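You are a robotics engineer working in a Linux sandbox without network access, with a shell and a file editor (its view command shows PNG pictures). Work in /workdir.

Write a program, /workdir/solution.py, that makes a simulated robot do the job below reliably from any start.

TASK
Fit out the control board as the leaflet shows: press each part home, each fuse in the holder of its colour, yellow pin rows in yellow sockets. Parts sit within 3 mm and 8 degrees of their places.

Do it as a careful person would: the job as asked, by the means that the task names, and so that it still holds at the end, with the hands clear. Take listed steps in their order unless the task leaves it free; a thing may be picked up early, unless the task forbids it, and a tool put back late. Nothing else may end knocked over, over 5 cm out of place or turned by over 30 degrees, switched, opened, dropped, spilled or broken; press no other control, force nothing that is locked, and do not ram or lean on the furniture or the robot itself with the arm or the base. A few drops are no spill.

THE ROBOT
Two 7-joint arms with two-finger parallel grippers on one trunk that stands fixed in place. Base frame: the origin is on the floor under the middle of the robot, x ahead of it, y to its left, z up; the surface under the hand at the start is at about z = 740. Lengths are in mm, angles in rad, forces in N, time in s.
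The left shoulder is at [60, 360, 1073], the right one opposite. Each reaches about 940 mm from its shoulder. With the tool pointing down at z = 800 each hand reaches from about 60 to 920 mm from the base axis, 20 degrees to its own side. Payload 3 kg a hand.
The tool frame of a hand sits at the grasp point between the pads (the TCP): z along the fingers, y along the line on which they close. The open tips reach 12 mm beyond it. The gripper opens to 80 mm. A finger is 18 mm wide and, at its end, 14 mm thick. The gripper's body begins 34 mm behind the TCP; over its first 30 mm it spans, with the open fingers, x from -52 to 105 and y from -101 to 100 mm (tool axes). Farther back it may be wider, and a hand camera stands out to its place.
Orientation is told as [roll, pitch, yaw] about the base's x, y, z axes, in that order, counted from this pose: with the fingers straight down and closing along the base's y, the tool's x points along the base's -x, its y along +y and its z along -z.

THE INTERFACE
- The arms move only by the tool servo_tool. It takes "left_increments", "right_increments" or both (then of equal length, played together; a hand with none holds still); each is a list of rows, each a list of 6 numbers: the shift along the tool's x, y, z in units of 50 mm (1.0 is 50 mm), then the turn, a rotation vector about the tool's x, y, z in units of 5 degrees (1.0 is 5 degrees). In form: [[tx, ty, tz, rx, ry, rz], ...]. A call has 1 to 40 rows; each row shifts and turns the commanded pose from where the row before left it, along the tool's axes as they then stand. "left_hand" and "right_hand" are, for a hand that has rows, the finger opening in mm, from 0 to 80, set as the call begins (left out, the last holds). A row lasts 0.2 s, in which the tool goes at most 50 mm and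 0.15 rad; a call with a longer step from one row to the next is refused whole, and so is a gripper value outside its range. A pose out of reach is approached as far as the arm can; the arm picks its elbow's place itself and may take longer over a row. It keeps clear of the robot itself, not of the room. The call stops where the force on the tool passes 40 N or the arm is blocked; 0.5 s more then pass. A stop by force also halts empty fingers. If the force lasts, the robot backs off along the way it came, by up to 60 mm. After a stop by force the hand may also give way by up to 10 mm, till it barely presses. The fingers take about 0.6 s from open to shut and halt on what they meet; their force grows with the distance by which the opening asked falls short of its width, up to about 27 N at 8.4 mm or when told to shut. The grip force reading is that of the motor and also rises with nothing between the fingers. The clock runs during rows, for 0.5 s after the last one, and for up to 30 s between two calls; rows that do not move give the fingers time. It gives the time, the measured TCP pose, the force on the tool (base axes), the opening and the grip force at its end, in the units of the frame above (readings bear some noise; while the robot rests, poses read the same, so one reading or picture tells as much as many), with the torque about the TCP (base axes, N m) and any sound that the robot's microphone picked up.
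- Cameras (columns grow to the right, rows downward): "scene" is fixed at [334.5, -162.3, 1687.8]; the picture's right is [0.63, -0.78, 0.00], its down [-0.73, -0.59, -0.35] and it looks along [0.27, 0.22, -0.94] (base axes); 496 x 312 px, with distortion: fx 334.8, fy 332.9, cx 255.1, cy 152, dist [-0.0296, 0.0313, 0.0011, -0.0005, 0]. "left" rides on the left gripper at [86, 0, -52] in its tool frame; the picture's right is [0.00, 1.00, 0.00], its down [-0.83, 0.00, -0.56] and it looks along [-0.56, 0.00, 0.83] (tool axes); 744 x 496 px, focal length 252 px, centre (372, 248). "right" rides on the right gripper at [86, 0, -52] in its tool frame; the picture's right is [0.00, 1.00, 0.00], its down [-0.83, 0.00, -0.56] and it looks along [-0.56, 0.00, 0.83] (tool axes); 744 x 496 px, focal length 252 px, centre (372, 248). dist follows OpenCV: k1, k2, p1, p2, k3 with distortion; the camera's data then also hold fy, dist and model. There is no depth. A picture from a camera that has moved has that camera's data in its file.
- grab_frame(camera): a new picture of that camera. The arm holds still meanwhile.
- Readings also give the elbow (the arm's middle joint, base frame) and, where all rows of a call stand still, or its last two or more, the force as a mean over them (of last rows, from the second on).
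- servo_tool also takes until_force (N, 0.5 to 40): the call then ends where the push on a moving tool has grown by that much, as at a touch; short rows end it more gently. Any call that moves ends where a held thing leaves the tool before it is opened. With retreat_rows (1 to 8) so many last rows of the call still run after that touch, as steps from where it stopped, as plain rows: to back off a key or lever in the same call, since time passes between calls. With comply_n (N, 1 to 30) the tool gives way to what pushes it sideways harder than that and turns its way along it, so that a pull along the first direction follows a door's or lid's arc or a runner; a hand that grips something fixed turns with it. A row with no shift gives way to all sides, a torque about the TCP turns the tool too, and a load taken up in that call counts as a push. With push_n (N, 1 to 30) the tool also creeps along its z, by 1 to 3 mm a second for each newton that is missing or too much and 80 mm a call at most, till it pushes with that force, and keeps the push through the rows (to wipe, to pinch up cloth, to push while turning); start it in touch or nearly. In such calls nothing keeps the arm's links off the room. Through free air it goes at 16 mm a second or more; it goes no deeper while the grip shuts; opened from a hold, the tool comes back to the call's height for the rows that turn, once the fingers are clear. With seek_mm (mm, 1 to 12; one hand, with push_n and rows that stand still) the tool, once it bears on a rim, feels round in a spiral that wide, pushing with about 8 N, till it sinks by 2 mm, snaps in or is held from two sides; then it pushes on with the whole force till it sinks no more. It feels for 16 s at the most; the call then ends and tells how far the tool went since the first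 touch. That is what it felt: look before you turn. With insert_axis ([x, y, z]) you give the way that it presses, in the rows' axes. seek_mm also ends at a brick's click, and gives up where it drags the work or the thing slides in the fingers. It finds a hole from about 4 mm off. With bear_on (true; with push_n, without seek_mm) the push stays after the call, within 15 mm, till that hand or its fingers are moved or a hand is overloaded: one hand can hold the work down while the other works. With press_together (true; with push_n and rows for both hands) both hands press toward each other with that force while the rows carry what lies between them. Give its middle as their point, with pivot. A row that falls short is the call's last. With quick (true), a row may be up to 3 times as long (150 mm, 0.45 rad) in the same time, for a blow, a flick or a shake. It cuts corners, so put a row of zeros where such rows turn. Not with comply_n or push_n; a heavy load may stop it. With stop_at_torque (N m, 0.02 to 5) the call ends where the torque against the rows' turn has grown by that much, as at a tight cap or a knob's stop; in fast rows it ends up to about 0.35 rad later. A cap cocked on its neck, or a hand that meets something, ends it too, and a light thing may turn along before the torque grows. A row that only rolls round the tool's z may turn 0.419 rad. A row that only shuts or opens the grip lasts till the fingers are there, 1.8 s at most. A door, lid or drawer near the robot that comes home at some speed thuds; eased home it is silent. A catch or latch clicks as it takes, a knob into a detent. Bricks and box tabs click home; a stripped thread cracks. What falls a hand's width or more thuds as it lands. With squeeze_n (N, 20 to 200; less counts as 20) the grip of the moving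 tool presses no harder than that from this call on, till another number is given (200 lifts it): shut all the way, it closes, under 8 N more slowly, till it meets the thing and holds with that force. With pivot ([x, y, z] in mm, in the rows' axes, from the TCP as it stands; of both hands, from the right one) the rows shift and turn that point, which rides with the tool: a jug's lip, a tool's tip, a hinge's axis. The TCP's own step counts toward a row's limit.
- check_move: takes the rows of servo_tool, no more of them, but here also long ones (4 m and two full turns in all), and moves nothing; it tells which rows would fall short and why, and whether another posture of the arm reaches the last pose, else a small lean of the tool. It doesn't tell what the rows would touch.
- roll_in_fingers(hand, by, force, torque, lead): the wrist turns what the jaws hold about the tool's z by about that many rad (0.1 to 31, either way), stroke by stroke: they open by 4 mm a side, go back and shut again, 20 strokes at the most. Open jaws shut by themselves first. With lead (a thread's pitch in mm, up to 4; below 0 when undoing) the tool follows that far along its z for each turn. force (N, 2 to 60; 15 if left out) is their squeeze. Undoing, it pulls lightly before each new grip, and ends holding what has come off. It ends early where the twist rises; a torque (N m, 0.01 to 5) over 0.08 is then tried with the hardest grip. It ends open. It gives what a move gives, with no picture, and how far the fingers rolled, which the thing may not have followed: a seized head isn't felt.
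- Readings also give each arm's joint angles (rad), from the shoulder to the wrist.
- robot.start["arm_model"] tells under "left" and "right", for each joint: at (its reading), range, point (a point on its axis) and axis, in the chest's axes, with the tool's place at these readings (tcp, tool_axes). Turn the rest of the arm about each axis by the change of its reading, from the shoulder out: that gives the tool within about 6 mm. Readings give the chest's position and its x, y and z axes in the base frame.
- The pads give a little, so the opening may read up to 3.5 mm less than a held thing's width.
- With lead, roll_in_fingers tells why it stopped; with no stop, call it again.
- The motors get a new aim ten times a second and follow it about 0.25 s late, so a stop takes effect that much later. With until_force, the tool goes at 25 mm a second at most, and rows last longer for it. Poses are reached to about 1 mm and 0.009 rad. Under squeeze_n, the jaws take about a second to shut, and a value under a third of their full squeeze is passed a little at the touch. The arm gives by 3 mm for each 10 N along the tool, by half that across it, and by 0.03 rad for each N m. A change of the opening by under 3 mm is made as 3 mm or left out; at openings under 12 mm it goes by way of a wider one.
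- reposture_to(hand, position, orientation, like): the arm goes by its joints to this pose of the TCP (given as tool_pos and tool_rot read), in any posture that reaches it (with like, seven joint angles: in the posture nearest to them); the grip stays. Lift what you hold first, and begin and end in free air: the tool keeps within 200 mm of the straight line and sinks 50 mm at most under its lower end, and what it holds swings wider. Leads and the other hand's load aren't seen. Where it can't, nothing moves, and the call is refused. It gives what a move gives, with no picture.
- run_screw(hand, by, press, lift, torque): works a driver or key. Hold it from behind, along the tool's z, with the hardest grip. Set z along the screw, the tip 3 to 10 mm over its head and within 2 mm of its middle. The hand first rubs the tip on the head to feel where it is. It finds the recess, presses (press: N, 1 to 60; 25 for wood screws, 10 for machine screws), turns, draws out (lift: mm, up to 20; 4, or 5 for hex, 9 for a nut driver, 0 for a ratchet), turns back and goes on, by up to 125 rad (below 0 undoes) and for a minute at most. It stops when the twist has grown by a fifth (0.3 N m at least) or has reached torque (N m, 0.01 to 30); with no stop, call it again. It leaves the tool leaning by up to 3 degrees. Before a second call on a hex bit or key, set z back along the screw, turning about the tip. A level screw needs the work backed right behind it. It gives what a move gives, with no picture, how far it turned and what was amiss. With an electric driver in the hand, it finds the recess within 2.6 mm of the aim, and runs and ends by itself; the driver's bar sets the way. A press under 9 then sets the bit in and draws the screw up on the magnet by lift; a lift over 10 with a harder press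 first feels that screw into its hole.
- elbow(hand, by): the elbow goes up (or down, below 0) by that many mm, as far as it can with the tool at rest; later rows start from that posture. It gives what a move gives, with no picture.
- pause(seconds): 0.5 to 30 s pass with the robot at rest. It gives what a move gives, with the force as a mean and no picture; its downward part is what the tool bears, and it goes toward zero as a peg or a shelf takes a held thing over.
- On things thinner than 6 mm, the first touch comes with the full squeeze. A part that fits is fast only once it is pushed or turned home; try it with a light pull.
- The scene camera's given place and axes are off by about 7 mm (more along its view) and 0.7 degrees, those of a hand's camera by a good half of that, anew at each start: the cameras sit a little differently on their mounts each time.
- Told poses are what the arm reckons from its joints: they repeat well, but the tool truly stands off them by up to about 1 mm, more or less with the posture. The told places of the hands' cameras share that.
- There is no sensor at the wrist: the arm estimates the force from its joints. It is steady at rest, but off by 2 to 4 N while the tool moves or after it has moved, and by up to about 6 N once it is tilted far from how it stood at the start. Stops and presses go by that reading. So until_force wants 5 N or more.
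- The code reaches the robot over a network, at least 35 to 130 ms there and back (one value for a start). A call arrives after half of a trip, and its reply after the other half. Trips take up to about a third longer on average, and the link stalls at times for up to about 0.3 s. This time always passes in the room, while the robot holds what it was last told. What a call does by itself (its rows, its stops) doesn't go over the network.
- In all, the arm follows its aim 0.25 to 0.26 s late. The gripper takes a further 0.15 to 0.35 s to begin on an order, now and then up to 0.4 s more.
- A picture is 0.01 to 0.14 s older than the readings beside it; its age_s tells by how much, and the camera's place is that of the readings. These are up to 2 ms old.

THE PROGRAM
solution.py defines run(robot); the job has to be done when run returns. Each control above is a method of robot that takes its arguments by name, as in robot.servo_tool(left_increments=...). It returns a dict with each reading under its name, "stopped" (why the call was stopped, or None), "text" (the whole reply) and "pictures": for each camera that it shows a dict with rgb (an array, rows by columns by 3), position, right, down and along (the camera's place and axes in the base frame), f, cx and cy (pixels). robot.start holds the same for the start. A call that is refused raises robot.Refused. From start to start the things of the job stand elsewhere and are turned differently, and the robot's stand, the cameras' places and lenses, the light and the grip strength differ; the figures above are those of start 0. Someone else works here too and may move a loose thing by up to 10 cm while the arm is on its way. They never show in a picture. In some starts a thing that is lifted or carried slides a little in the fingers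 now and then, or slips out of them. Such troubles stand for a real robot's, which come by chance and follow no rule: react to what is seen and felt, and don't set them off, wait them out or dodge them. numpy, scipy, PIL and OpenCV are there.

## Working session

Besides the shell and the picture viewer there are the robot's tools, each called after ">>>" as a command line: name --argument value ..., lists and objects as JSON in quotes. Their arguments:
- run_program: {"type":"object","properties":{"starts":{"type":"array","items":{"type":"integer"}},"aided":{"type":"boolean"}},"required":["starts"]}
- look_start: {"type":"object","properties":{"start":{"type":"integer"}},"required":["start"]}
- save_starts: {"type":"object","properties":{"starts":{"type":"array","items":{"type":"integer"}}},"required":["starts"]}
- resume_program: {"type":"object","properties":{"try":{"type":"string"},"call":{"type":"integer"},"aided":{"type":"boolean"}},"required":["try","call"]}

Start 0 reads:
t: 0.0
left_tool_pos: [494.2, 259.0, 1086.4]
left_tool_rot: [-0.004, 0.0, 0.0]
left_contact_force: [0.0, 0.0, 0.0]
left_torque: [0.0, 0.0, 0.0]
left_gripper_width: 79.9
left_grasp_force: 0.2
left_joint angles: [0.099, -0.321, 0.119, 2.372, 0.045, 1.087, 0.192]
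left_elbow: [37.1, 352.0, 1398.9]
right_tool_pos: [634.9, -264.3, 1003.7]
right_tool_rot: [0.0, 0.0, 0.0]
right_contact_force: [0.0, 0.0, 0.0]
right_torque: [0.0, 0.0, 0.0]
right_gripper_width: 79.9
right_grasp_force: 0.0
right_joint angles: [0.103, 0.175, 0.065, 2.026, -0.014, 0.942, 0.175]
right_elbow: [194.1, -340.9, 1370.1]
chest position: [0.1, 0.1, 1073.1]
chest axes: [[1.0, -0.0002, 0.0], [0.0002, 1.0, 0.0], [0.0, 0.0, 1.0]]
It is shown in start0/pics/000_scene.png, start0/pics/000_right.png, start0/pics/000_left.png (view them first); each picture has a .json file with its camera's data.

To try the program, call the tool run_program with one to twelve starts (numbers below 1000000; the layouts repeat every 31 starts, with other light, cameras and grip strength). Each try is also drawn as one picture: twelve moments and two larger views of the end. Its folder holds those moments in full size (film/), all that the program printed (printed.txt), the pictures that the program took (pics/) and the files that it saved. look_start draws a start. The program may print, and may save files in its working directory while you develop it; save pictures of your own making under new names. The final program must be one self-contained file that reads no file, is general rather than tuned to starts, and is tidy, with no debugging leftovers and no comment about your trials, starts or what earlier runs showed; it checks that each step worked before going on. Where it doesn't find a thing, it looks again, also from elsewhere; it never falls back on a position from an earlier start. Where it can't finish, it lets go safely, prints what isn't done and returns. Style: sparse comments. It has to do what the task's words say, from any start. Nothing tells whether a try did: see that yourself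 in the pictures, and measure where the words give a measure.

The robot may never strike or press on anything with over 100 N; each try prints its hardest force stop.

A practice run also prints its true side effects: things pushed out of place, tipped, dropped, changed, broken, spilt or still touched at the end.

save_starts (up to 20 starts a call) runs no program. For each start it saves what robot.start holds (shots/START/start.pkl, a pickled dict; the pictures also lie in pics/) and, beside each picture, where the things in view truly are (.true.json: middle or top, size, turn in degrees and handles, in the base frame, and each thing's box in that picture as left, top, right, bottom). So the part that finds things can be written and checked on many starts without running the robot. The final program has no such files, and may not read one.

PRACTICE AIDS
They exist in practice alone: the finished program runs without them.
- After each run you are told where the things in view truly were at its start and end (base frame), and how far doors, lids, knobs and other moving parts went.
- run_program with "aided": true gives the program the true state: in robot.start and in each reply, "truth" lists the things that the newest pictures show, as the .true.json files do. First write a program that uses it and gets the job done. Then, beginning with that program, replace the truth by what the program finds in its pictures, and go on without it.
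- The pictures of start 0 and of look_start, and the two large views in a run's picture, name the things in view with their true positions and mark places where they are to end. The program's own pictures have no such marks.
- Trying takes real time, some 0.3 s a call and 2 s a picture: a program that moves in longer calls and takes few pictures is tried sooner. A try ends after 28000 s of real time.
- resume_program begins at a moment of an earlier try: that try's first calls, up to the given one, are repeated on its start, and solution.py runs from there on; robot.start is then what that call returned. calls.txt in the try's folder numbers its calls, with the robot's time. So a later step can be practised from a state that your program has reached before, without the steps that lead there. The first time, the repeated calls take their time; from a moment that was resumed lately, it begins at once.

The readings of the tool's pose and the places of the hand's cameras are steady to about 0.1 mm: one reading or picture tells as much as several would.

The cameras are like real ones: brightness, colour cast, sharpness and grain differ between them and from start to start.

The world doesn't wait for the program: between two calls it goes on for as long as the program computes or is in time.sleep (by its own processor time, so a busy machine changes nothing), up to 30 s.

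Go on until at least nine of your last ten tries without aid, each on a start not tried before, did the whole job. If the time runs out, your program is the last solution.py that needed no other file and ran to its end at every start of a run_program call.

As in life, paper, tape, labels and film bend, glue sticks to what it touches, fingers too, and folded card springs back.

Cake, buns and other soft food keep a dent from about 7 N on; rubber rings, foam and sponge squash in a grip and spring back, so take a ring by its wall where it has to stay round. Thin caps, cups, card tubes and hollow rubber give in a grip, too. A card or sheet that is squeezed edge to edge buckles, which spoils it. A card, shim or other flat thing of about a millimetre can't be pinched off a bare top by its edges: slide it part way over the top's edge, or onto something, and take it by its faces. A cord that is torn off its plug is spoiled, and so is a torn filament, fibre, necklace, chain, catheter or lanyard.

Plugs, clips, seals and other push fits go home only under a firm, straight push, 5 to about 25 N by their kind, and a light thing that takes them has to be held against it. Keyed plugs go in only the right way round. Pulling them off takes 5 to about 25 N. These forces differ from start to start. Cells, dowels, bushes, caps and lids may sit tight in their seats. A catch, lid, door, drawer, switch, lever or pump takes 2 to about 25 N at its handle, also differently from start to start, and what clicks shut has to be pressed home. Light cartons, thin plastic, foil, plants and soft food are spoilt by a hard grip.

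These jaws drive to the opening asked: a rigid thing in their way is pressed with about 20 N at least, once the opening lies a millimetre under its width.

```bash
cd /workdir; ls -laR . | head -50; cat start0/pics/*.json; nproc; python3 -c "import cv2, scipy, numpy; print(cv2.__version__, scipy.__version__, numpy.__version__)"; python3 --version
```

```text
.:
total 16
drwxr-xr-x  4 agent agent 4096 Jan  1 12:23 .
drwxr-xr-x 22 root  root  4096 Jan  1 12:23 ..
drwxr-xr-x  2 agent agent 4096 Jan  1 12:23 pics
drwxr-xr-x  3 agent agent 4096 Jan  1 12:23 start0

./pics:
total 8
drwxr-xr-x 2 agent agent 4096 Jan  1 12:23 .
drwxr-xr-x 4 agent agent 4096 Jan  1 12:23 ..

./start0:
total 12
drwxr-xr-x 3 agent agent 4096 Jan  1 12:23 .
drwxr-xr-x 4 agent agent 4096 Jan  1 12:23 ..
drwxr-xr-x 2 agent agent 4096 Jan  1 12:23 pics

./start0/pics:
total 1220
drwxr-xr-x 2 agent agent   4096 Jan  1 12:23 .
drwxr-xr-x 3 agent agent   4096 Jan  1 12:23 ..
-rw-r--r-- 1 agent agent    195 Jan  1  1970 000_left.json
-rw-r--r-- 1 agent agent 495741 Jan  1  1970 000_left.png
-rw-r--r-- 1 agent agent    193 Jan  1  1970 000_right.json
-rw-r--r-- 1 agent agent 466742 Jan  1  1970 000_right.png
-rw-r--r-- 1 agent agent    275 Jan  1  1970 000_scene.json
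-rw-r--r-- 1 agent agent 261993 Jan  1  1970 000_scene.png
{"position": [407.6, 259.8, 1139.1], "right": [-0.0015, 1.0, -0.0051], "down": [0.8273, 0.0041, 0.5616], "along": [0.5616, -0.0033, -0.8273], "f": 252.5, "cx": 372.0, "cy": 248.0, "age_s": 0.024}{"position": [549.1, -264.9, 1055.7], "right": [-0.0007, 1.0, -0.0016], "down": [0.8272, 0.0015, 0.562], "along": [0.562, -0.001, -0.8272], "f": 252.5, "cx": 372.0, "cy": 248.0, "age_s": 0.048}{"position": [334.5, -162.3, 1687.8], "right": [0.631, -0.7758, 0.0], "down": [-0.7255, -0.5901, -0.3541], "along": [0.2747, 0.2235, -0.9352], "f": 334.8, "cx": 255.1, "cy": 152.0, "fy": 332.9, "dist": [-0.0296, 0.0313, 0.0011, -0.0005, 0], "model": "radial", "age_s": 0.091}2
4.12.0 1.16.1 2.3.5
Python 3.13.15
```

View /workdir/start0/pics/000_scene.png

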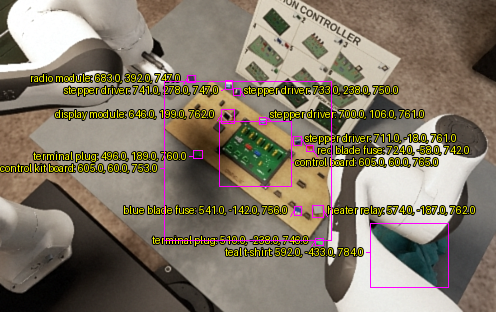

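View /workdir/start0/pics/000_right.png

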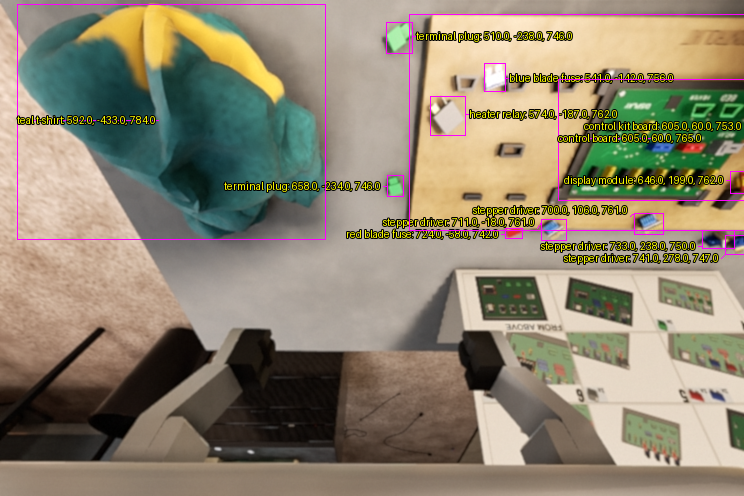

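View /workdir/start0/pics/000_left.png

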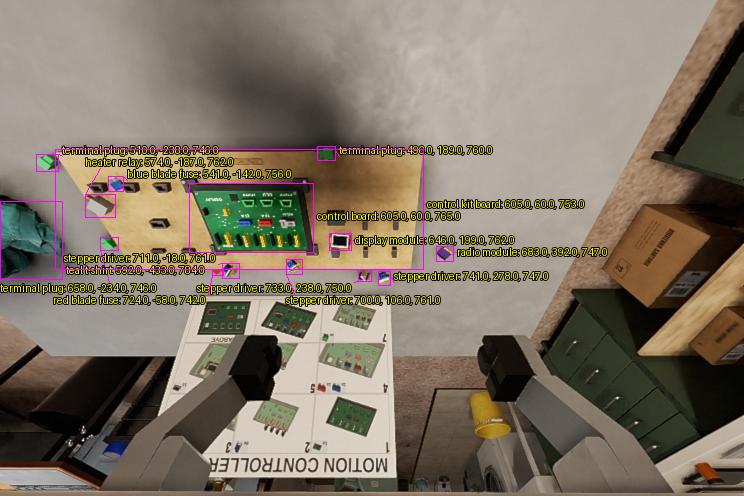

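>>> save_starts --starts '[0,1,2,3,4,5,6,7,8,9,10,11,12,13,14,15]'

```text
shots/0: start.pkl, pics/000_scene.true.json, pics/000_right.true.json, pics/000_left.true.json
shots/1: start.pkl, pics/000_scene.true.json, pics/000_right.true.json, pics/000_left.true.json
shots/2: start.pkl, pics/000_scene.true.json, pics/000_right.true.json, pics/000_left.true.json
shots/3: start.pkl, pics/000_scene.true.json, pics/000_right.true.json, pics/000_left.true.json
shots/4: start.pkl, pics/000_scene.true.json, pics/000_right.true.json, pics/000_left.true.json
shots/5: start.pkl, pics/000_scene.true.json, pics/000_right.true.json, pics/000_left.true.json
shots/6: start.pkl, pics/000_scene.true.json, pics/000_right.true.json, pics/000_left.true.json
shots/7: start.pkl, pics/000_scene.true.json, pics/000_right.true.json, pics/000_left.true.json
shots/8: start.pkl, pics/000_scene.true.json, pics/000_right.true.json, pics/000_left.true.json
shots/9: start.pkl, pics/000_scene.true.json, pics/000_right.true.json, pics/000_left.true.json
shots/10: start.pkl, pics/000_scene.true.json, pics/000_right.true.json, pics/000_left.true.json
shots/11: start.pkl, pics/000_scene.true.json, pics/000_right.true.json, pics/000_left.true.json
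shots/12: start.pkl, pics/000_scene.true.json, pics/000_right.true.json, pics/000_left.true.json
shots/13: start.pkl, pics/000_scene.true.json, pics/000_right.true.json, pics/000_left.true.json
shots/14: start.pkl, pics/000_scene.true.json, pics/000_right.true.json, pics/000_left.true.json
shots/15: start.pkl, pics/000_scene.true.json, pics/000_right.true.json, pics/000_left.true.json
```

>>> look_start --start 1

```text
t: 0.0
left_tool_pos: [493.1, 232.3, 1079.9]
left_tool_rot: [0.0, 0.002, 0.0]
left_contact_force: [0.0, 0.0, 0.0]
left_torque: [0.0, 0.0, 0.0]
left_gripper_width: 80.1
left_grasp_force: 0.3
left_joint angles: [0.115, -0.298, 0.161, 2.367, 0.054, 1.072, 0.244]
left_elbow: [44.1, 348.9, 1399.0]
right_tool_pos: [609.7, -282.7, 1029.4]
right_tool_rot: [0.0, 0.0, 0.0]
right_contact_force: [0.0, 0.0, 0.0]
right_torque: [0.0, 0.0, 0.0]
right_gripper_width: 80.1
right_grasp_force: 0.2
right_joint angles: [0.101, 0.065, 0.038, 2.1, -0.003, 0.977, 0.141]
right_elbow: [162.0, -346.1, 1382.9]
chest position: [0.1, -0.1, 1072.9]
chest axes: [[1.0, 0.0, 0.0], [0.0, 1.0, 0.0], [0.0, 0.0, 1.0]]
pictures: runs/002_start1/pics/000_scene.png, runs/002_start1/pics/000_right.png, runs/002_start1/pics/000_left.png
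```

```bash
cd /workdir; ls shots/0 shots/0/pics; cat shots/0/pics/000_scene.true.json; echo; python3 -c "
import pickle
s=pickle.load(open('shots/0/start.pkl','rb'))
for k,v in s.items():
    if k=='pictures':
        for c,p in v.items(): print(c,{a:(b if a!='rgb' else b.shape) for a,b in p.items()})
    else: print(k,v)
"
```

```text
shots/0:
pics
start.pkl

shots/0/pics:
000_left.json
000_left.png
000_left.true.json
000_right.json
000_right.png
000_right.true.json
000_scene.json
000_scene.png
000_scene.true.json
{"time_s": 0.0, "things": [{"name": "stepper driver", "centre": [733.0, 238.0, 750.0], "size": [15.0, 20.0, 22.0], "yaw": 35.0, "tilt": 105, "foot_top_z": [737.0, 762.0], "box": [233, 88, 240, 95]}, {"name": "stepper driver", "centre": [711.0, -18.0, 761.0], "size": [15.0, 20.0, 22.0], "yaw": -130.0, "tilt": 105, "foot_top_z": [751.0, 771.0], "box": [293, 136, 301, 145]}, {"name": "stepper driver", "centre": [741.0, 278.0, 747.0], "size": [15.0, 20.0, 22.0], "yaw": 27.0, "tilt": 105, "foot_top_z": [737.0, 757.0], "box": [225, 80, 232, 89]}, {"name": "stepper driver", "centre": [700.0, 106.0, 761.0], "size": [15.0, 20.0, 22.0], "yaw": -142.0, "tilt": 105, "foot_top_z": [751.0, 771.0], "box": [259, 117, 266, 124]}, {"name": "radio module", "centre": [683.0, 392.0, 747.0], "size": [21.0, 26.0, 14.0], "yaw": -38.0, "tilt": 180, "foot_top_z": [740.0, 754.0], "box": [187, 75, 195, 82]}, {"name": "display module", "centre": [646.0, 199.0, 762.0], "size": [37.0, 26.0, 14.0], "yaw": 84.0, "tilt": 42, "foot_top_z": [748.0, 776.0], "box": [221, 109, 234, 123]}, {"name": "red blade fuse", "centre": [724.0, -58.0, 742.0], "size": [19.0, 5.0, 19.0], "yaw": 121.0, "tilt": 84, "foot_top_z": [739.0, 746.0], "box": [306, 145, 313, 151]}, {"name": "blue blade fuse", "centre":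 [541.0, -142.0, 756.0], "size": [19.0, 5.0, 19.0], "yaw": 109.0, "tilt": 87, "foot_top_z": [753.0, 759.0], "box": [294, 206, 301, 215]}, {"name": "heater relay", "centre": [574.0, -187.0, 762.0], "size": [23.0, 15.0, 33.0], "yaw": 134.0, "tilt": 90, "foot_top_z": [754.0, 769.0], "box": [312, 205, 323, 217]}, {"name": "terminal plug", "centre": [658.0, -234.0, 746.0], "size": [15.0, 12.0, 22.0], "yaw": 108.0, "tilt": 90, "foot_top_z": [740.0, 752.0]}, {"name": "terminal plug", "centre": [496.0, 189.0, 760.0], "size": [15.0, 12.0, 22.0], "yaw": -176.0, "tilt": 90, "foot_top_z": [754.0, 766.0], "box": [193, 150, 202, 158]}, {"name": "terminal plug", "centre": [510.0, -238.0, 746.0], "size": [15.0, 12.0, 22.0], "yaw": 33.0, "tilt": 90, "foot_top_z": [740.0, 752.0], "box": [315, 238, 323, 245]}, {"name": "teal t-shirt", "centre": [592.0, -433.0, 784.0], "corners": [[740.0, -498.0, 747.0], [693.0, -349.0, 742.0], [517.0, -370.0, 801.0], [521.0, -524.0, 743.0]], "top_z": 884.0, "own_corners": [[601.0, -527.0, 743.0], [573.0, -423.0, 742.0], [721.0, -514.0, 752.0], [533.0, -502.0, 741.0]], "lies_open": 0.12, "neck": [625.0, -323.0, 745.0], "box": [370, 223, 448, 287]}, {"name": "control board", "centre": [605.0, 60.0, 765.0], "size": [176.0, 126.0, 23.0], "yaw": -90.0, "tilt": 0, "foot_top_z": [754.0, 777.0], "box": [219, 121, 291, 186]}, {"name": "control kit board", "centre": [605.0, 60.0, 753.0], "size": [540.0, 220.0, 26.0], "yaw": -90.0, "tilt": 0, "foot_top_z": [740.0, 766.0], "box": [164, 81, 331, 240]}]}
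stopped None
text t: 0.0
left_tool_pos: [494.2, 259.0, 1086.4]
left_tool_rot: [-0.004, 0.0, 0.0]
left_contact_force: [0.0, 0.0, 0.0]
left_torque: [0.0, 0.0, 0.0]
left_gripper_width: 79.9
left_grasp_force: 0.2
left_joint angles: [0.099, -0.321, 0.119, 2.372, 0.045, 1.087, 0.192]
left_elbow: [37.1, 352.0, 1398.9]
right_tool_pos: [634.9, -264.3, 1003.7]
right_tool_rot: [0.0, 0.0, 0.0]
right_contact_force: [0.0, 0.0, 0.0]
right_torque: [0.0, 0.0, 0.0]
right_gripper_width: 79.9
right_grasp_force: 0.0
right_joint angles: [0.103, 0.175, 0.065, 2.026, -0.014, 0.942, 0.175]
right_elbow: [194.1, -340.9, 1370.1]
chest position: [0.1, 0.1, 1073.1]
chest axes: [[1.0, -0.0002, 0.0], [0.0002, 1.0, 0.0], [0.0, 0.0, 1.0]]
t 0.0
left_tool_pos [494.2, 259.0, 1086.4]
left_tool_rot [-0.004, 0.0, 0.0]
left_contact_force [0.0, 0.0, 0.0]
left_torque [0.0, 0.0, 0.0]
left_gripper_width 79.9
left_grasp_force 0.2
left_joint angles [0.099, -0.321, 0.119, 2.372, 0.045, 1.087, 0.192]
left_elbow [37.1, 352.0, 1398.9]
right_tool_pos [634.9, -264.3, 1003.7]
right_tool_rot [0.0, 0.0, 0.0]
right_contact_force [0.0, 0.0, 0.0]
right_torque [0.0, 0.0, 0.0]
right_gripper_width 79.9
right_grasp_force 0.0
right_joint angles [0.103, 0.175, 0.065, 2.026, -0.014, 0.942, 0.175]
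right_elbow [194.1, -340.9, 1370.1]
chest position [0.1, 0.1, 1073.1]
chest axes [[1.0, -0.0002, 0.0], [0.0002, 1.0, 0.0], [0.0, 0.0, 1.0]]
scene {'position': array([ 334.5, -162.3, 1687.8]), 'right': array([ 0.631 , -0.7758,  0.    ]), 'down': array([-0.7255, -0.5901, -0.3541]), 'along': array([ 0.2747,  0.2235, -0.9352]), 'f': 334.8, 'cx': 255.1, 'cy': 152.0, 'fy': 332.9, 'dist': array([-0.0296,  0.0313,  0.0011, -0.0005,  0.    ]), 'model': 'radial', 'age_s': 0.091, 'rgb': (312, 496, 3)}
right {'position': array([ 549.1, -264.9, 1055.7]), 'right': array([-7.0e-04,  1.0e+00, -1.6e-03]), 'down': array([0.8272, 0.0015, 0.562 ]), 'along': array([ 0.562 , -0.001 , -0.8272]), 'f': 252.5, 'cx': 372.0, 'cy': 248.0, 'age_s': 0.048, 'rgb': (496, 744, 3)}
left {'position': array([ 407.6,  259.8, 1139.1]), 'right': array([-0.0015,  1.    , -0.0051]), 'down': array([0.8273, 0.0041, 0.5616]), 'along': array([ 0.5616, -0.0033, -0.8273]), 'f': 252.5, 'cx': 372.0, 'cy': 248.0, 'age_s': 0.024, 'rgb': (496, 744, 3)}
arm_model {'left': {'at': [0.10036, -0.32079, 0.11833, 2.37243, 0.0459, 1.08821, 0.19234], 'range': [[-2.86234, 2.86234], [-1.72788, 1.72788], [-2.86234, 2.86234], [0.10472, 3.03687], [-2.86234, 2.86234], [-0.57596, 3.12414], [-3.64774, 2.07694]], 'point': [[60.0, 360.0, 0.0], [60.0, 360.0, 0.0], [-39.1, 370.0, 299.9], [37.3, 352.5, 325.7], [407.9, 276.4, 220.5], [407.9, 276.4, 220.5], [494.3, 259.3, 113.5]], 'axis': [[0.0, 0.0, -1.0], [0.1002, 0.995, 0.0], [0.3137, -0.0316, -0.949], [0.211, 0.9768, 0.0372], [-0.8693, 0.1701, 0.464], [0.1902, 0.9817, -0.0034], [0.0006, 0.0034, 1.0]], 'slides': [False, False, False, False, False, False, False], 'tcp': [494.2, 259.0, 13.5], 'tool_axes': [[-1.0, -0.0009, 0.0006], [-0.0009, 1.0, -0.0034], [-0.0006, -0.0034, -1.0]]}, 'right': {'at':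 [0.10367, 0.17383, 0.0637, 2.02615, -0.01344, 0.9423, 0.17436], 'range': [[-2.86234, 2.86234], [-1.72788, 1.72788], [-2.86234, 2.86234], [0.10472, 3.03687], [-2.86234, 2.86234], [-0.57596, 3.12414], [-3.64774, 2.07694]], 'point': [[60.0, -360.0, 0.0], [60.0, -360.0, 0.0], [114.3, -354.3, 311.2], [194.5, -340.7, 297.0], [548.3, -279.5, 137.9], [548.3, -279.5, 137.9], [634.9, -264.2, 30.8]], 'axis': [[0.0, 0.0, 1.0], [-0.1035, 0.9946, 0.0], [0.172, 0.0179, 0.9849], [-0.1658, 0.9861, 0.011], [0.7965, 0.1405, -0.5881], [-0.1736, 0.9848, 0.0001], [-0.0003, 0.0001, -1.0]], 'slides': [False, False, False, False, False, False, False], 'tcp': [634.9, -264.2, -69.2], 'tool_axes': [[-1.0, -0.0001, 0.0003], [-0.0001, 1.0, 0.0001], [-0.0003, 0.0001, -1.0]]}}
```

View /workdir/runs/002_start1/pics/000_left.png

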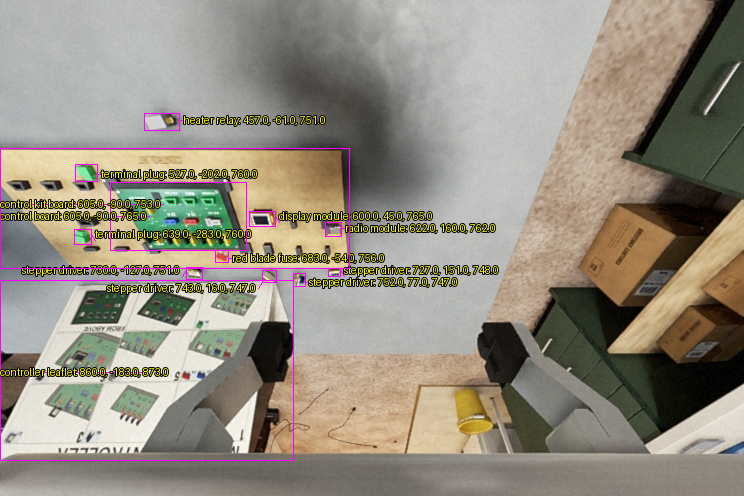

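View /workdir/runs/002_start1/pics/000_right.png

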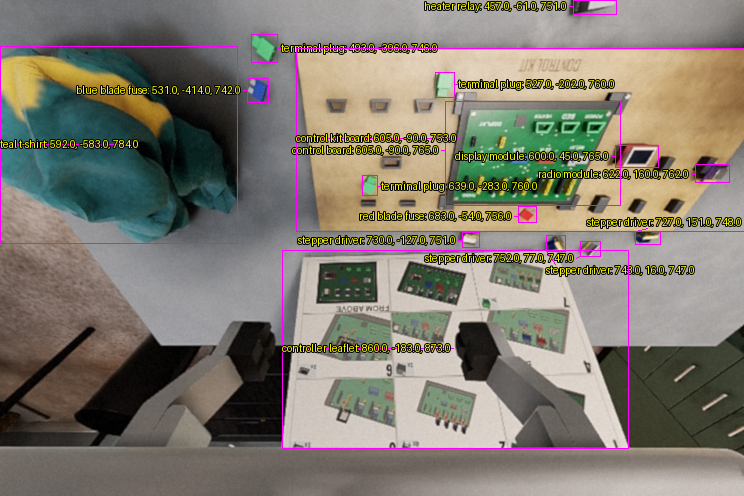

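>>> save_starts --starts '[16,17,18,19,20]'

```text
shots/16: start.pkl, pics/000_scene.true.json, pics/000_right.true.json, pics/000_left.true.json
shots/17: start.pkl, pics/000_scene.true.json, pics/000_right.true.json, pics/000_left.true.json
shots/18: start.pkl, pics/000_scene.true.json, pics/000_right.true.json, pics/000_left.true.json
shots/19: start.pkl, pics/000_scene.true.json, pics/000_right.true.json, pics/000_left.true.json
shots/20: start.pkl, pics/000_scene.true.json, pics/000_right.true.json, pics/000_left.true.json
```

```bash
cd /workdir; cat > lst.py <<'E'
import json,sys
for s in sys.argv[1:]:
    seen={}
    for c in ['scene','left','right']:
        for t in json.load(open(f'shots/{s}/pics/000_{c}.true.json'))['things']:
            seen[(t['name'],tuple(t['centre']))]=t
    print('--',s)
    for k in sorted(seen):
        t=seen[k]; print('  ',t['name'],t['centre'],t.get('size'),t.get('yaw'),t.get('tilt'),t.get('foot_top_z'),{a:b for a,b in t.items() if a not in('name','centre','size','yaw','tilt','foot_top_z','box','corners','own_corners')} or '')
E
python3 lst.py 1 2 3 4 5 6 7
```

```text
-- 1
   blue blade fuse [531.0, -414.0, 742.0] [19.0, 5.0, 19.0] 151.0 87 [739.0, 745.0] 
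   control board [605.0, -90.0, 765.0] [176.0, 126.0, 23.0] -90.0 0 [754.0, 777.0] 
   control kit board [605.0, -90.0, 753.0] [540.0, 220.0, 26.0] -90.0 0 [740.0, 766.0] 
   controller leaflet [860.0, -183.0, 873.0] [420.0, 193.0, 265.0] -88.0 0 [740.0, 1005.0] 
   display module [600.0, 45.0, 765.0] [37.0, 26.0, 14.0] -90.0 0 [757.0, 772.0] 
   heater relay [457.0, -61.0, 751.0] [23.0, 15.0, 33.0] -5.0 90 [740.0, 763.0] 
   radio module [622.0, 160.0, 762.0] [21.0, 26.0, 14.0] 180.0 11 [753.0, 772.0] 
   red blade fuse [683.0, -54.0, 756.0] [19.0, 5.0, 19.0] 59.0 87 [753.0, 759.0] 
   stepper driver [727.0, 151.0, 748.0] [15.0, 20.0, 22.0] -173.0 93 [739.0, 756.0] 
   stepper driver [730.0, -127.0, 751.0] [15.0, 20.0, 22.0] -10.0 180 [740.0, 762.0] 
   stepper driver [743.0, 16.0, 747.0] [15.0, 20.0, 22.0] 130.0 105 [737.0, 757.0] 
   stepper driver [752.0, 77.0, 747.0] [15.0, 20.0, 22.0] 73.0 105 [737.0, 757.0] 
   teal t-shirt [592.0, -583.0, 784.0] None None None None {'top_z': 884.0, 'lies_open': 0.12, 'neck': [625.0, -473.0, 745.0]}
   terminal plug [493.0, -396.0, 746.0] [15.0, 12.0, 22.0] 144.0 90 [740.0, 752.0] 
   terminal plug [527.0, -202.0, 760.0] [15.0, 12.0, 22.0] -95.0 90 [754.0, 766.0] 
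   terminal plug [639.0, -283.0, 760.0] [15.0, 12.0, 22.0] 69.0 90 [754.0, 766.0] 
-- 2
   blue blade fuse [653.0, -194.0, 756.0] [19.0, 5.0, 19.0] 152.0 87 [753.0, 759.0] 
   control board [655.0, 10.0, 765.0] [176.0, 126.0, 23.0] -90.0 0 [754.0, 777.0] 
   control kit board [655.0, 10.0, 753.0] [540.0, 220.0, 26.0] -90.0 0 [740.0, 766.0] 
   display module [763.0, 251.0, 754.0] [37.0, 26.0, 14.0] 8.0 25 [739.0, 769.0] 
   heater relay [725.0, -274.0, 748.0] [23.0, 15.0, 33.0] -66.0 90 [740.0, 755.0] 
   radio module [754.0, 43.0, 761.0] [21.0, 26.0, 14.0] 103.0 0 [754.0, 768.0] 
   red blade fuse [791.0, 89.0, 742.0] [19.0, 5.0, 19.0] 74.0 87 [739.0, 745.0] 
   stepper driver [648.0, 220.0, 761.0] [15.0, 20.0, 22.0] 157.0 105 [751.0, 771.0] 
   stepper driver [678.0, 329.0, 747.0] [15.0, 20.0, 22.0] -97.0 105 [737.0, 757.0] 
   stepper driver [744.0, 181.0, 761.0] [15.0, 20.0, 22.0] -77.0 105 [751.0, 771.0] 
   stepper driver [760.0, 137.0, 761.0] [15.0, 20.0, 22.0] 153.0 105 [751.0, 771.0] 
   teal t-shirt [642.0, -483.0, 784.0] None None None None {'top_z': 884.0, 'lies_open': 0.12, 'neck': [675.0, -373.0, 745.0]}
   terminal plug [673.0, -305.0, 746.0] [15.0, 12.0, 22.0] -37.0 90 [740.0, 752.0] 
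   terminal plug [694.0, -269.0, 752.0] [15.0, 12.0, 22.0] -17.0 142 [740.0, 765.0] 
   terminal plug [748.0, -231.0, 760.0] [15.0, 12.0, 22.0] 66.0 90 [754.0, 766.0] 
-- 3
   blue blade fuse [651.0, -192.0, 756.0] [19.0, 5.0, 19.0] 5.0 87 [753.0, 759.0] 
   control board [705.0, 10.0, 765.0] [176.0, 126.0, 23.0] -90.0 0 [754.0, 777.0] 
   control kit board [705.0, 10.0, 753.0] [540.0, 220.0, 26.0] -90.0 0 [740.0, 766.0] 
   display module [805.0, 16.0, 761.0] [37.0, 26.0, 14.0] 80.0 0 [754.0, 768.0] 
   heater relay [598.0, 72.0, 762.0] [23.0, 15.0, 33.0] -149.0 90 [754.0, 769.0] 
   radio module [775.0, 259.0, 763.0] [21.0, 26.0, 14.0] 173.0 12 [753.0, 772.0] 
   red blade fuse [833.0, -144.0, 742.0] [19.0, 5.0, 19.0] -170.0 87 [739.0, 745.0] 
   stepper driver [713.0, 263.0, 761.0] [15.0, 20.0, 22.0] -44.0 105 [751.0, 771.0] 
   stepper driver [727.0, 223.0, 761.0] [15.0, 20.0, 22.0] -174.0 105 [751.0, 771.0] 
   stepper driver [838.0, 33.0, 750.0] [15.0, 20.0, 22.0] -2.0 105 [737.0, 762.0] 
   stepper driver [855.0, 273.0, 747.0] [15.0, 20.0, 22.0] 59.0 105 [737.0, 757.0] 
   teal t-shirt [692.0, -483.0, 784.0] None None None None {'top_z': 884.0, 'lies_open': 0.12, 'neck': [725.0, -373.0, 745.0]}
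   terminal plug [597.0, -110.0, 760.0] [15.0, 12.0, 22.0] 154.0 90 [754.0, 766.0] 
   terminal plug [743.0, -283.0, 746.0] [15.0, 12.0, 22.0] 159.0 90 [740.0, 752.0] 
   terminal plug [765.0, -227.0, 760.0] [15.0, 12.0, 22.0] 135.0 90 [754.0, 766.0] 
-- 4
   blue blade fuse [652.0, -193.0, 756.0] [19.0, 5.0, 19.0] -13.0 87 [753.0, 759.0] 
   control board [705.0, -40.0, 765.0] [176.0, 126.0, 23.0] -90.0 0 [754.0, 777.0] 
   control kit board [705.0, -40.0, 753.0] [540.0, 220.0, 26.0] -90.0 0 [740.0, 766.0] 
   display module [810.0, 95.0, 761.0] [37.0, 26.0, 14.0] -94.0 0 [754.0, 768.0] 
   heater relay [609.0, -301.0, 762.0] [23.0, 15.0, 33.0] 107.0 90 [754.0, 769.0] 
   radio module [862.0, 14.0, 747.0] [21.0, 26.0, 14.0] 103.0 180 [740.0, 754.0] 
   red blade fuse [838.0, -163.0, 742.0] [19.0, 5.0, 19.0] -14.0 87 [739.0, 745.0] 
   stepper driver [739.0, 178.0, 761.0] [15.0, 20.0, 22.0] 145.0 105 [751.0, 771.0] 
   stepper driver [787.0, -39.0, 761.0] [15.0, 20.0, 22.0] -155.0 105 [751.0, 771.0] 
   stepper driver [788.0, 169.0, 761.0] [15.0, 20.0, 22.0] -67.0 105 [751.0, 771.0] 
   stepper driver [871.0, 258.0, 747.0] [15.0, 20.0, 22.0] 60.0 105 [737.0, 757.0] 
   teal t-shirt [692.0, -533.0, 784.0] None None None None {'top_z': 884.0, 'lies_open': 0.12, 'neck': [725.0, -423.0, 745.0]}
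   terminal plug [622.0, -225.0, 760.0] [15.0, 12.0, 22.0] 93.0 90 [754.0, 766.0] 
   terminal plug [706.0, -295.0, 760.0] [15.0, 12.0, 22.0] 162.0 90 [754.0, 766.0] 
   terminal plug [811.0, -232.0, 760.0] [15.0, 12.0, 22.0] 108.0 90 [754.0, 766.0] 
-- 5
   blue blade fuse [549.0, -202.0, 756.0] [19.0, 5.0, 19.0] -21.0 87 [753.0, 759.0] 
   control board [655.0, 10.0, 765.0] [176.0, 126.0, 23.0] -90.0 0 [754.0, 777.0] 
   control kit board [655.0, 10.0, 753.0] [540.0, 220.0, 26.0] -90.0 0 [740.0, 766.0] 
   display module [660.0, -106.0, 761.0] [37.0, 26.0, 14.0] -175.0 0 [754.0, 768.0] 
   heater relay [626.0, -201.0, 762.0] [23.0, 15.0, 33.0] 44.0 90 [754.0, 769.0] 
   radio module [786.0, 100.0, 747.0] [21.0, 26.0, 14.0] -72.0 180 [740.0, 754.0] 
   red blade fuse [806.0, 13.0, 742.0] [19.0, 5.0, 19.0] -108.0 87 [739.0, 745.0] 
   stepper driver [654.0, 275.0, 761.0] [15.0, 20.0, 22.0] -51.0 105 [751.0, 771.0] 
   stepper driver [785.0, -67.0, 751.0] [15.0, 20.0, 22.0] -3.0 0 [740.0, 762.0] 
   stepper driver [786.0, 215.0, 751.0] [15.0, 20.0, 22.0] 8.0 180 [740.0, 762.0] 
   stepper driver [792.0, 244.0, 747.0] [15.0, 20.0, 22.0] -75.0 105 [737.0, 757.0] 
   teal t-shirt [642.0, -483.0, 784.0] None None None None {'top_z': 884.0, 'lies_open': 0.12, 'neck': [675.0, -373.0, 745.0]}
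   terminal plug [548.0, 130.0, 760.0] [15.0, 12.0, 22.0] -41.0 90 [754.0, 766.0] 
   terminal plug [615.0, -164.0, 760.0] [15.0, 12.0, 22.0] -147.0 90 [754.0, 766.0] 
   terminal plug [723.0, -155.0, 760.0] [15.0, 12.0, 22.0] 14.0 90 [754.0, 766.0] 
-- 6
   blue blade fuse [567.0, -173.0, 756.0] [19.0, 5.0, 19.0] 114.0 87 [753.0, 759.0] 
   control board [655.0, -90.0, 765.0] [176.0, 126.0, 23.0] -90.0 0 [754.0, 777.0] 
   control kit board [655.0, -90.0, 753.0] [540.0, 220.0, 26.0] -90.0 0 [740.0, 766.0] 
   controller leaflet [939.0, -71.0, 873.0] [420.0, 193.0, 265.0] -89.0 0 [740.0, 1005.0] 
   display module [762.0, -144.0, 754.0] [37.0, 26.0, 14.0] -166.0 26 [738.0, 769.0] 
   heater relay [551.0, -62.0, 762.0] [23.0, 15.0, 33.0] -109.0 90 [754.0, 769.0] 
   radio module [813.0, -99.0, 747.0] [21.0, 26.0, 14.0] 42.0 180 [740.0, 754.0] 
   red blade fuse [786.0, -195.0, 742.0] [19.0, 5.0, 19.0] 113.0 87 [739.0, 745.0] 
   stepper driver [675.0, 197.0, 747.0] [15.0, 20.0, 22.0] 147.0 105 [737.0, 757.0] 
   stepper driver [752.0, 226.0, 747.0] [15.0, 20.0, 22.0] 160.0 105 [737.0, 757.0] 
   stepper driver [756.0, 136.0, 761.0] [15.0, 20.0, 22.0] -31.0 105 [751.0, 771.0] 
   stepper driver [808.0, 60.0, 747.0] [15.0, 20.0, 22.0] -75.0 105 [737.0, 757.0] 
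   teal t-shirt [642.0, -583.0, 784.0] None None None None {'top_z': 884.0, 'lies_open': 0.12, 'neck': [675.0, -473.0, 745.0]}
   terminal plug [572.0, 71.0, 760.0] [15.0, 12.0, 22.0] -132.0 90 [754.0, 766.0] 
   terminal plug [678.0, -398.0, 746.0] [15.0, 12.0, 22.0] 7.0 90 [740.0, 752.0] 
   terminal plug [722.0, -373.0, 746.0] [15.0, 12.0, 22.0] 53.0 90 [740.0, 752.0] 
-- 7
   blue blade fuse [698.0, -218.0, 742.0] [19.0, 5.0, 19.0] -2.0 86 [739.0, 745.0] 
   control board [705.0, 60.0, 765.0] [176.0, 126.0, 23.0] -90.0 0 [754.0, 777.0] 
   control kit board [705.0, 60.0, 753.0] [540.0, 220.0, 26.0] -90.0 0 [740.0, 766.0] 
   display module [763.0, -70.0, 762.0] [37.0, 26.0, 14.0] -135.0 2 [754.0, 770.0] 
   heater relay [762.0, -238.0, 751.0] [23.0, 15.0, 33.0] 155.0 90 [740.0, 763.0] 
   radio module [865.0, 298.0, 747.0] [21.0, 26.0, 14.0] 92.0 0 [740.0, 754.0] 
   red blade fuse [831.0, 224.0, 742.0] [19.0, 5.0, 19.0] 7.0 87 [739.0, 745.0] 
   stepper driver [750.0, 225.0, 761.0] [15.0, 20.0, 22.0] 121.0 105 [751.0, 771.0] 
   stepper driver [789.0, 108.0, 761.0] [15.0, 20.0, 22.0] 155.0 105 [751.0, 771.0] 
   stepper driver [790.0, 288.0, 761.0] [15.0, 20.0, 22.0] -90.0 105 [751.0, 771.0] 
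   stepper driver [866.0, 61.0, 750.0] [15.0, 20.0, 22.0] 74.0 105 [737.0, 762.0] 
   teal t-shirt [692.0, -433.0, 784.0] None None None None {'top_z': 884.0, 'lies_open': 0.12, 'neck': [725.0, -323.0, 745.0]}
   terminal plug [575.0, -35.0, 751.0] [15.0, 12.0, 22.0] -75.0 180 [740.0, 762.0] 
   terminal plug [615.0, -82.0, 760.0] [15.0, 12.0, 22.0] -118.0 90 [754.0, 766.0] 
   terminal plug [726.0, -176.0, 760.0] [15.0, 12.0, 22.0] 143.0 90 [754.0, 766.0] 
```

```bash
cd /workdir; mkdir -p v; python3 -c "
import cv2,numpy as np
a=cv2.imread('shots/1/pics/000_right.png')
b=cv2.resize(a[20:460,230:744],None,fx=3,fy=3,interpolation=cv2.INTER_CUBIC)
cv2.imwrite('v/a.png',b[::-1,::-1])
"
```

```text
(no output)
```

View /workdir/v/a.png

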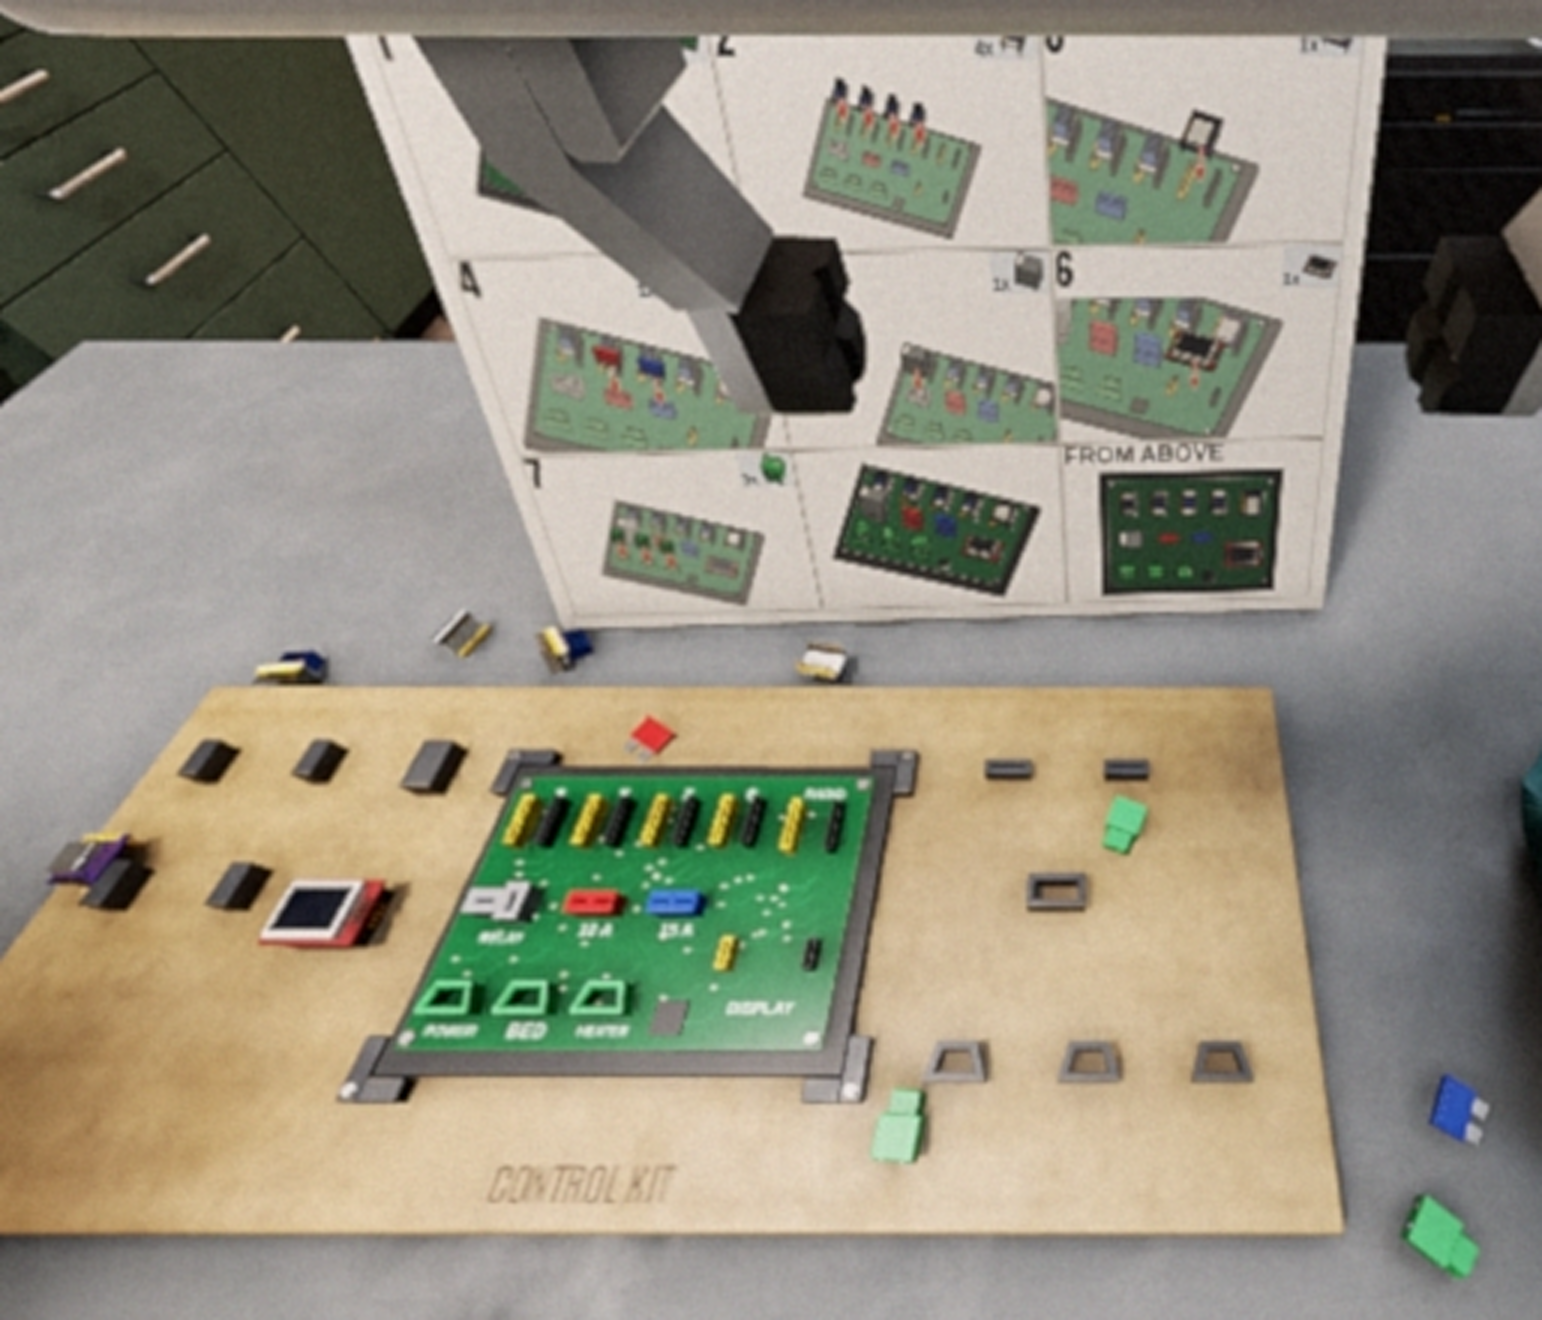

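```bash
cd /workdir; python3 lst.py 8 9 10 11 12 13 14 15 16 17 18 19 20 | grep -v "t-shirt\|control board" | sed 's/\.0//g' | awk '{$1=$1};1' | sed -E 's/\[(15, 20, 22|19, 5, 19|15, 12, 22|23, 15, 33|21, 26, 14|37, 26, 14|540, 220, 26)\] //; s/stepper driver/drv/; s/terminal plug/plug/; s/ module//; s/ blade fuse//; s/heater //' | tr '\n' ';' | sed 's/--/\n--/g'
```

```text
-- 8;blue [669, -348, 756] -172 87 [753, 759];control kit board [605, -90, 753] -90 0 [740, 766];controller leaflet [857, -41, 873] [420, 193, 265] -89 0 [740, 1005];display [738, 13, 747] -14 180 [740, 754];relay [509, -314, 762] 117 90 [754, 769];radio [707, -68, 761] -33 0 [754, 768];red [689, -242, 756] 47 87 [753, 759];drv [646, 195, 750] 66 105 [737, 762];drv [662, 116, 761] 50 105 [751, 771];drv [682, 214, 747] 164 105 [737, 757];drv [744, 107, 751] 38 0 [740, 762];plug [499, -209, 760] -26 90 [754, 766];plug [579, -316, 760] 52 90 [754, 766];plug [673, -389, 746] 102 90 [740, 752];
-- 9;blue [601, -253, 756] 51 87 [753, 759];control kit board [605, -40, 753] -90 0 [740, 766];controller leaflet [887, -46, 873] [420, 193, 265] -94 0 [740, 1005];display [639, 106, 762] 21 42 [748, 776];relay [468, -285, 748] 62 90 [740, 755];radio [744, -41, 747] 34 180 [740, 754];red [646, -175, 756] 44 87 [753, 759];drv [636, 137, 761] -141 105 [751, 771];drv [709, 62, 761] 55 105 [751, 771];drv [742, 175, 747] 3 105 [737, 757];drv [755, 232, 747] -3 105 [737, 757];plug [451, -125, 746] -2 90 [740, 752];plug [500, -43, 760] 140 90 [754, 766];plug [591, -292, 760] -55 90 [754, 766];
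-- 10;blue [690, -165, 756] -179 87 [753, 759];control kit board [655, 60, 753] -90 0 [740, 766];display [706, 365, 747] -84 180 [740, 754];relay [490, -27, 748] -86 90 [740, 755];radio [796, 184, 747] 74 180 [740, 754];red [737, -55, 756] 149 87 [753, 759];drv [664, 260, 761] -23 105 [751, 771];drv [667, 317, 761] 41 105 [751, 771];drv [753, 88, 761] 93 105 [751, 771];drv [757, 279, 761] 140 105 [751, 771];plug [529, -158, 751] -70 180 [740, 762];plug [596, -241, 746] -70 90 [740, 752];plug [599, -148, 760] -111 90 [754, 766];
-- 11;blue [607, -306, 756] 92 87 [753, 759];control kit board [605, -40, 753] -90 0 [740, 766];controller leaflet [873, 10, 873] [420, 193, 265] -90 0 [740, 1005];display [623, 186, 762] 46 42 [748, 776];relay [481, -150, 756] -81 180 [740, 773];radio [642, 119, 761] 88 0 [754, 768];red [595, -169, 756] 153 87 [753, 759];drv [697, 216, 761] 57 105 [751, 771];drv [747, 78, 747] -52 105 [737, 757];drv [761, 13, 747] -43 105 [737, 757];drv [765, 135, 747] 14 105 [737, 757];plug [486, -333, 746] 93 90 [740, 752];plug [521, 164, 760] -88 90 [754, 766];plug [713, -261, 760] 149 90 [754, 766];
-- 12;blue [628, -256, 756] -179 87 [753, 759];control kit board [705, 10, 753] -90 0 [740, 766];display [824, 297, 748] -24 42 [734, 762];relay [693, -307, 748] 69 90 [740, 755];radio [802, 67, 761] 14 0 [754, 768];red [802, -136, 756] 33 87 [753, 759];drv [709, 277, 761] -1 105 [751, 771];drv [782, 168, 761] -45 105 [751, 771];drv [857, 184, 747] -169 105 [737, 757];drv [868, 111, 747] 54 105 [737, 757];plug [563, 85, 748] 160 90 [740, 755];plug [664, 174, 760] -89 90 [754, 766];plug [758, -164, 760] 17 90 [754, 766];
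-- 13;blue [503, -188, 756] 73 87 [753, 759];control kit board [605, -40, 753] -90 0 [740, 766];controller leaflet [900, -53, 873] [420, 193, 265] -87 0 [740, 1005];display [600, 95, 765] -90 0 [757, 772];relay [594, -160, 762] -79 90 [754, 769];radio [742, 226, 747] -2 0 [740, 754];red [727, 0, 742] 71 87 [739, 745];drv [627, 212, 761] -93 105 [751, 771];drv [735, 145, 747] 85 105 [737, 757];drv [756, 175, 747] -54 105 [737, 757];drv [758, 69, 750] -13 105 [737, 762];plug [509, -4, 760] -21 90 [754, 766];plug [576, -208, 760] 38 90 [754, 766];plug [693, -308, 760] -99 90 [754, 766];
-- 14;blue [532, -94, 749] 94 88 [740, 759];control kit board [655, 60, 753] -90 0 [740, 766];display [781, 270, 747] -82 0 [740, 754];relay [561, -49, 762] -123 90 [754, 769];radio [778, 201, 747] -5 0 [740, 754];red [745, 121, 756] 124 87 [753, 759];drv [679, 192, 761] 18 105 [751, 771];drv [707, 259, 761] -22 105 [751, 771];drv [714, 368, 747] 92 105 [737, 757];drv [759, 49, 761] 79 105 [751, 771];plug [566, -140, 760] 89 90 [754, 766];plug [696, -223, 746] 2 90 [740, 752];plug [696, -102, 760] 85 90 [754, 766];
-- 15;blue [634, -145, 756] -162 87 [753, 759];control kit board [655, 10, 753] -90 0 [740, 766];controller leaflet [938, -64, 873] [420, 193, 265] -87 0 [740, 1005];display [670, 267, 761] 158 0 [754, 768];relay [797, -259, 751] -178 90 [740, 763];radio [794, 55, 747] 13 180 [740, 754];red [798, -89, 742] 57 87 [739, 745];drv [734, -149, 761] -118 105 [751, 771];drv [736, 264, 761] 178 105 [751, 771];drv [737, -102, 761] 180 105 [751, 771];drv [801, 132, 747] -74 105 [737, 757];plug [535, -300, 746] -25 90 [740, 752];plug [553, -168, 760] 155 90 [754, 766];plug [589, -140, 760] 101 90 [754, 766];
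-- 16;blue [567, -169, 756] 3 87 [753, 759];control kit board [655, 10, 753] -90 0 [740, 766];controller leaflet [892, 7, 873] [420, 193, 265] -92 0 [740, 1005];display [687, 305, 747] 16 0 [740, 754];relay [584, -196, 762] -92 90 [754, 769];radio [669, -135, 762] 167 9 [753, 771];red [747, -63, 756] -123 87 [753, 759];drv [727, 163, 761] 99 105 [751, 771];drv [756, 14, 761] -20 105 [751, 771];drv [756, 233, 761] -62 105 [751, 771];drv [786, 301, 747] 141 105 [737, 757];plug [630, -175, 760] -114 90 [754, 766];plug [727, -208, 760] -45 90 [754, 766];plug [756, -289, 748] 162 90 [740, 755];
-- 17;blue [791, -266, 756] 65 87 [753, 759];control kit board [705, -40, 753] -90 0 [740, 766];display [805, -89, 761] 88 0 [754, 768];relay [617, -264, 762] -72 90 [754, 769];radio [859, -200, 747] -153 180 [740, 754];red [790, -26, 756] -93 87 [753, 759];drv [722, -175, 761] -168 105 [751, 771];drv [728, 242, 751] 93 0 [740, 762];drv [809, 160, 761] -163 105 [751, 771];drv [849, 189, 747] 43 105 [737, 757];plug [556, -357, 748] -15 90 [740, 755];plug [640, 105, 760] -10 90 [754, 766];plug [727, -349, 746] 108 90 [740, 752];
-- 18;blue [562, -151, 756] -12 87 [753, 759];control kit board [605, 10, 753] -90 0 [740, 766];controller leaflet [855, 74, 873] [420, 193, 265] -89 0 [740, 1005];display [739, 207, 747] 81 180 [740, 754];relay [485, -229, 755] 134 66 [736, 774];radio [638, 150, 761] -177 0 [754, 768];red [687, -88, 756] 97 87 [753, 759];drv [613, 214, 761] 27 105 [751, 771];drv [618, -109, 761] 100 105 [751, 771];drv [715, 142, 758] 0 90 [751, 766];drv [730, 20, 750] -2 105 [737, 762];plug [518, 58, 760] 12 90 [754, 766];plug [529, 208, 760] -143 90 [754, 766];plug [567, -237, 760] 65 90 [754, 766];
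-- 19;blue [706, -175, 756] -15 87 [753, 759];control kit board [605, 10, 753] -90 0 [740, 766];display [706, 128, 761] -94 0 [754, 768];relay [617, -241, 762] 10 90 [754, 769];radio [667, 138, 764] -90 0 [757, 771];red [716, 79, 756] -69 86 [753, 759];drv [690, 182, 761] -146 105 [751, 771];drv [701, 5, 761] -88 105 [751, 771];drv [738, 289, 747] 98 105 [737, 757];drv [742, 164, 747] -76 105 [737, 757];plug [449, -90, 746] -139 90 [740, 752];plug [568, -314, 746] 72 90 [740, 752];plug [594, -129, 760] -139 90 [754, 766];
-- 20;blue [527, -49, 756] -65 87 [753, 759];control kit board [605, -90, 753] -90 0 [740, 766];controller leaflet [895, -58, 873] [420, 193, 265] -88 0 [740, 1005];display [719, -157, 754] 50 44 [734, 774];relay [678, -334, 762] -19 90 [754, 769];radio [754, 177, 747] 6 0 [740, 754];red [686, 57, 756] 118 87 [753, 759];drv [674, 169, 761] 90 105 [751, 771];drv [740, -23, 747] 32 105 [737, 757];drv [752, -84, 751] 65 0 [740, 762];drv [756, 71, 747] 105 105 [737, 757];plug [497, -360, 760] 85 90 [754, 766];plug [634, -383, 746] 31 90 [740, 752];plug [762, -331, 748] 92 90 [740, 755];
```

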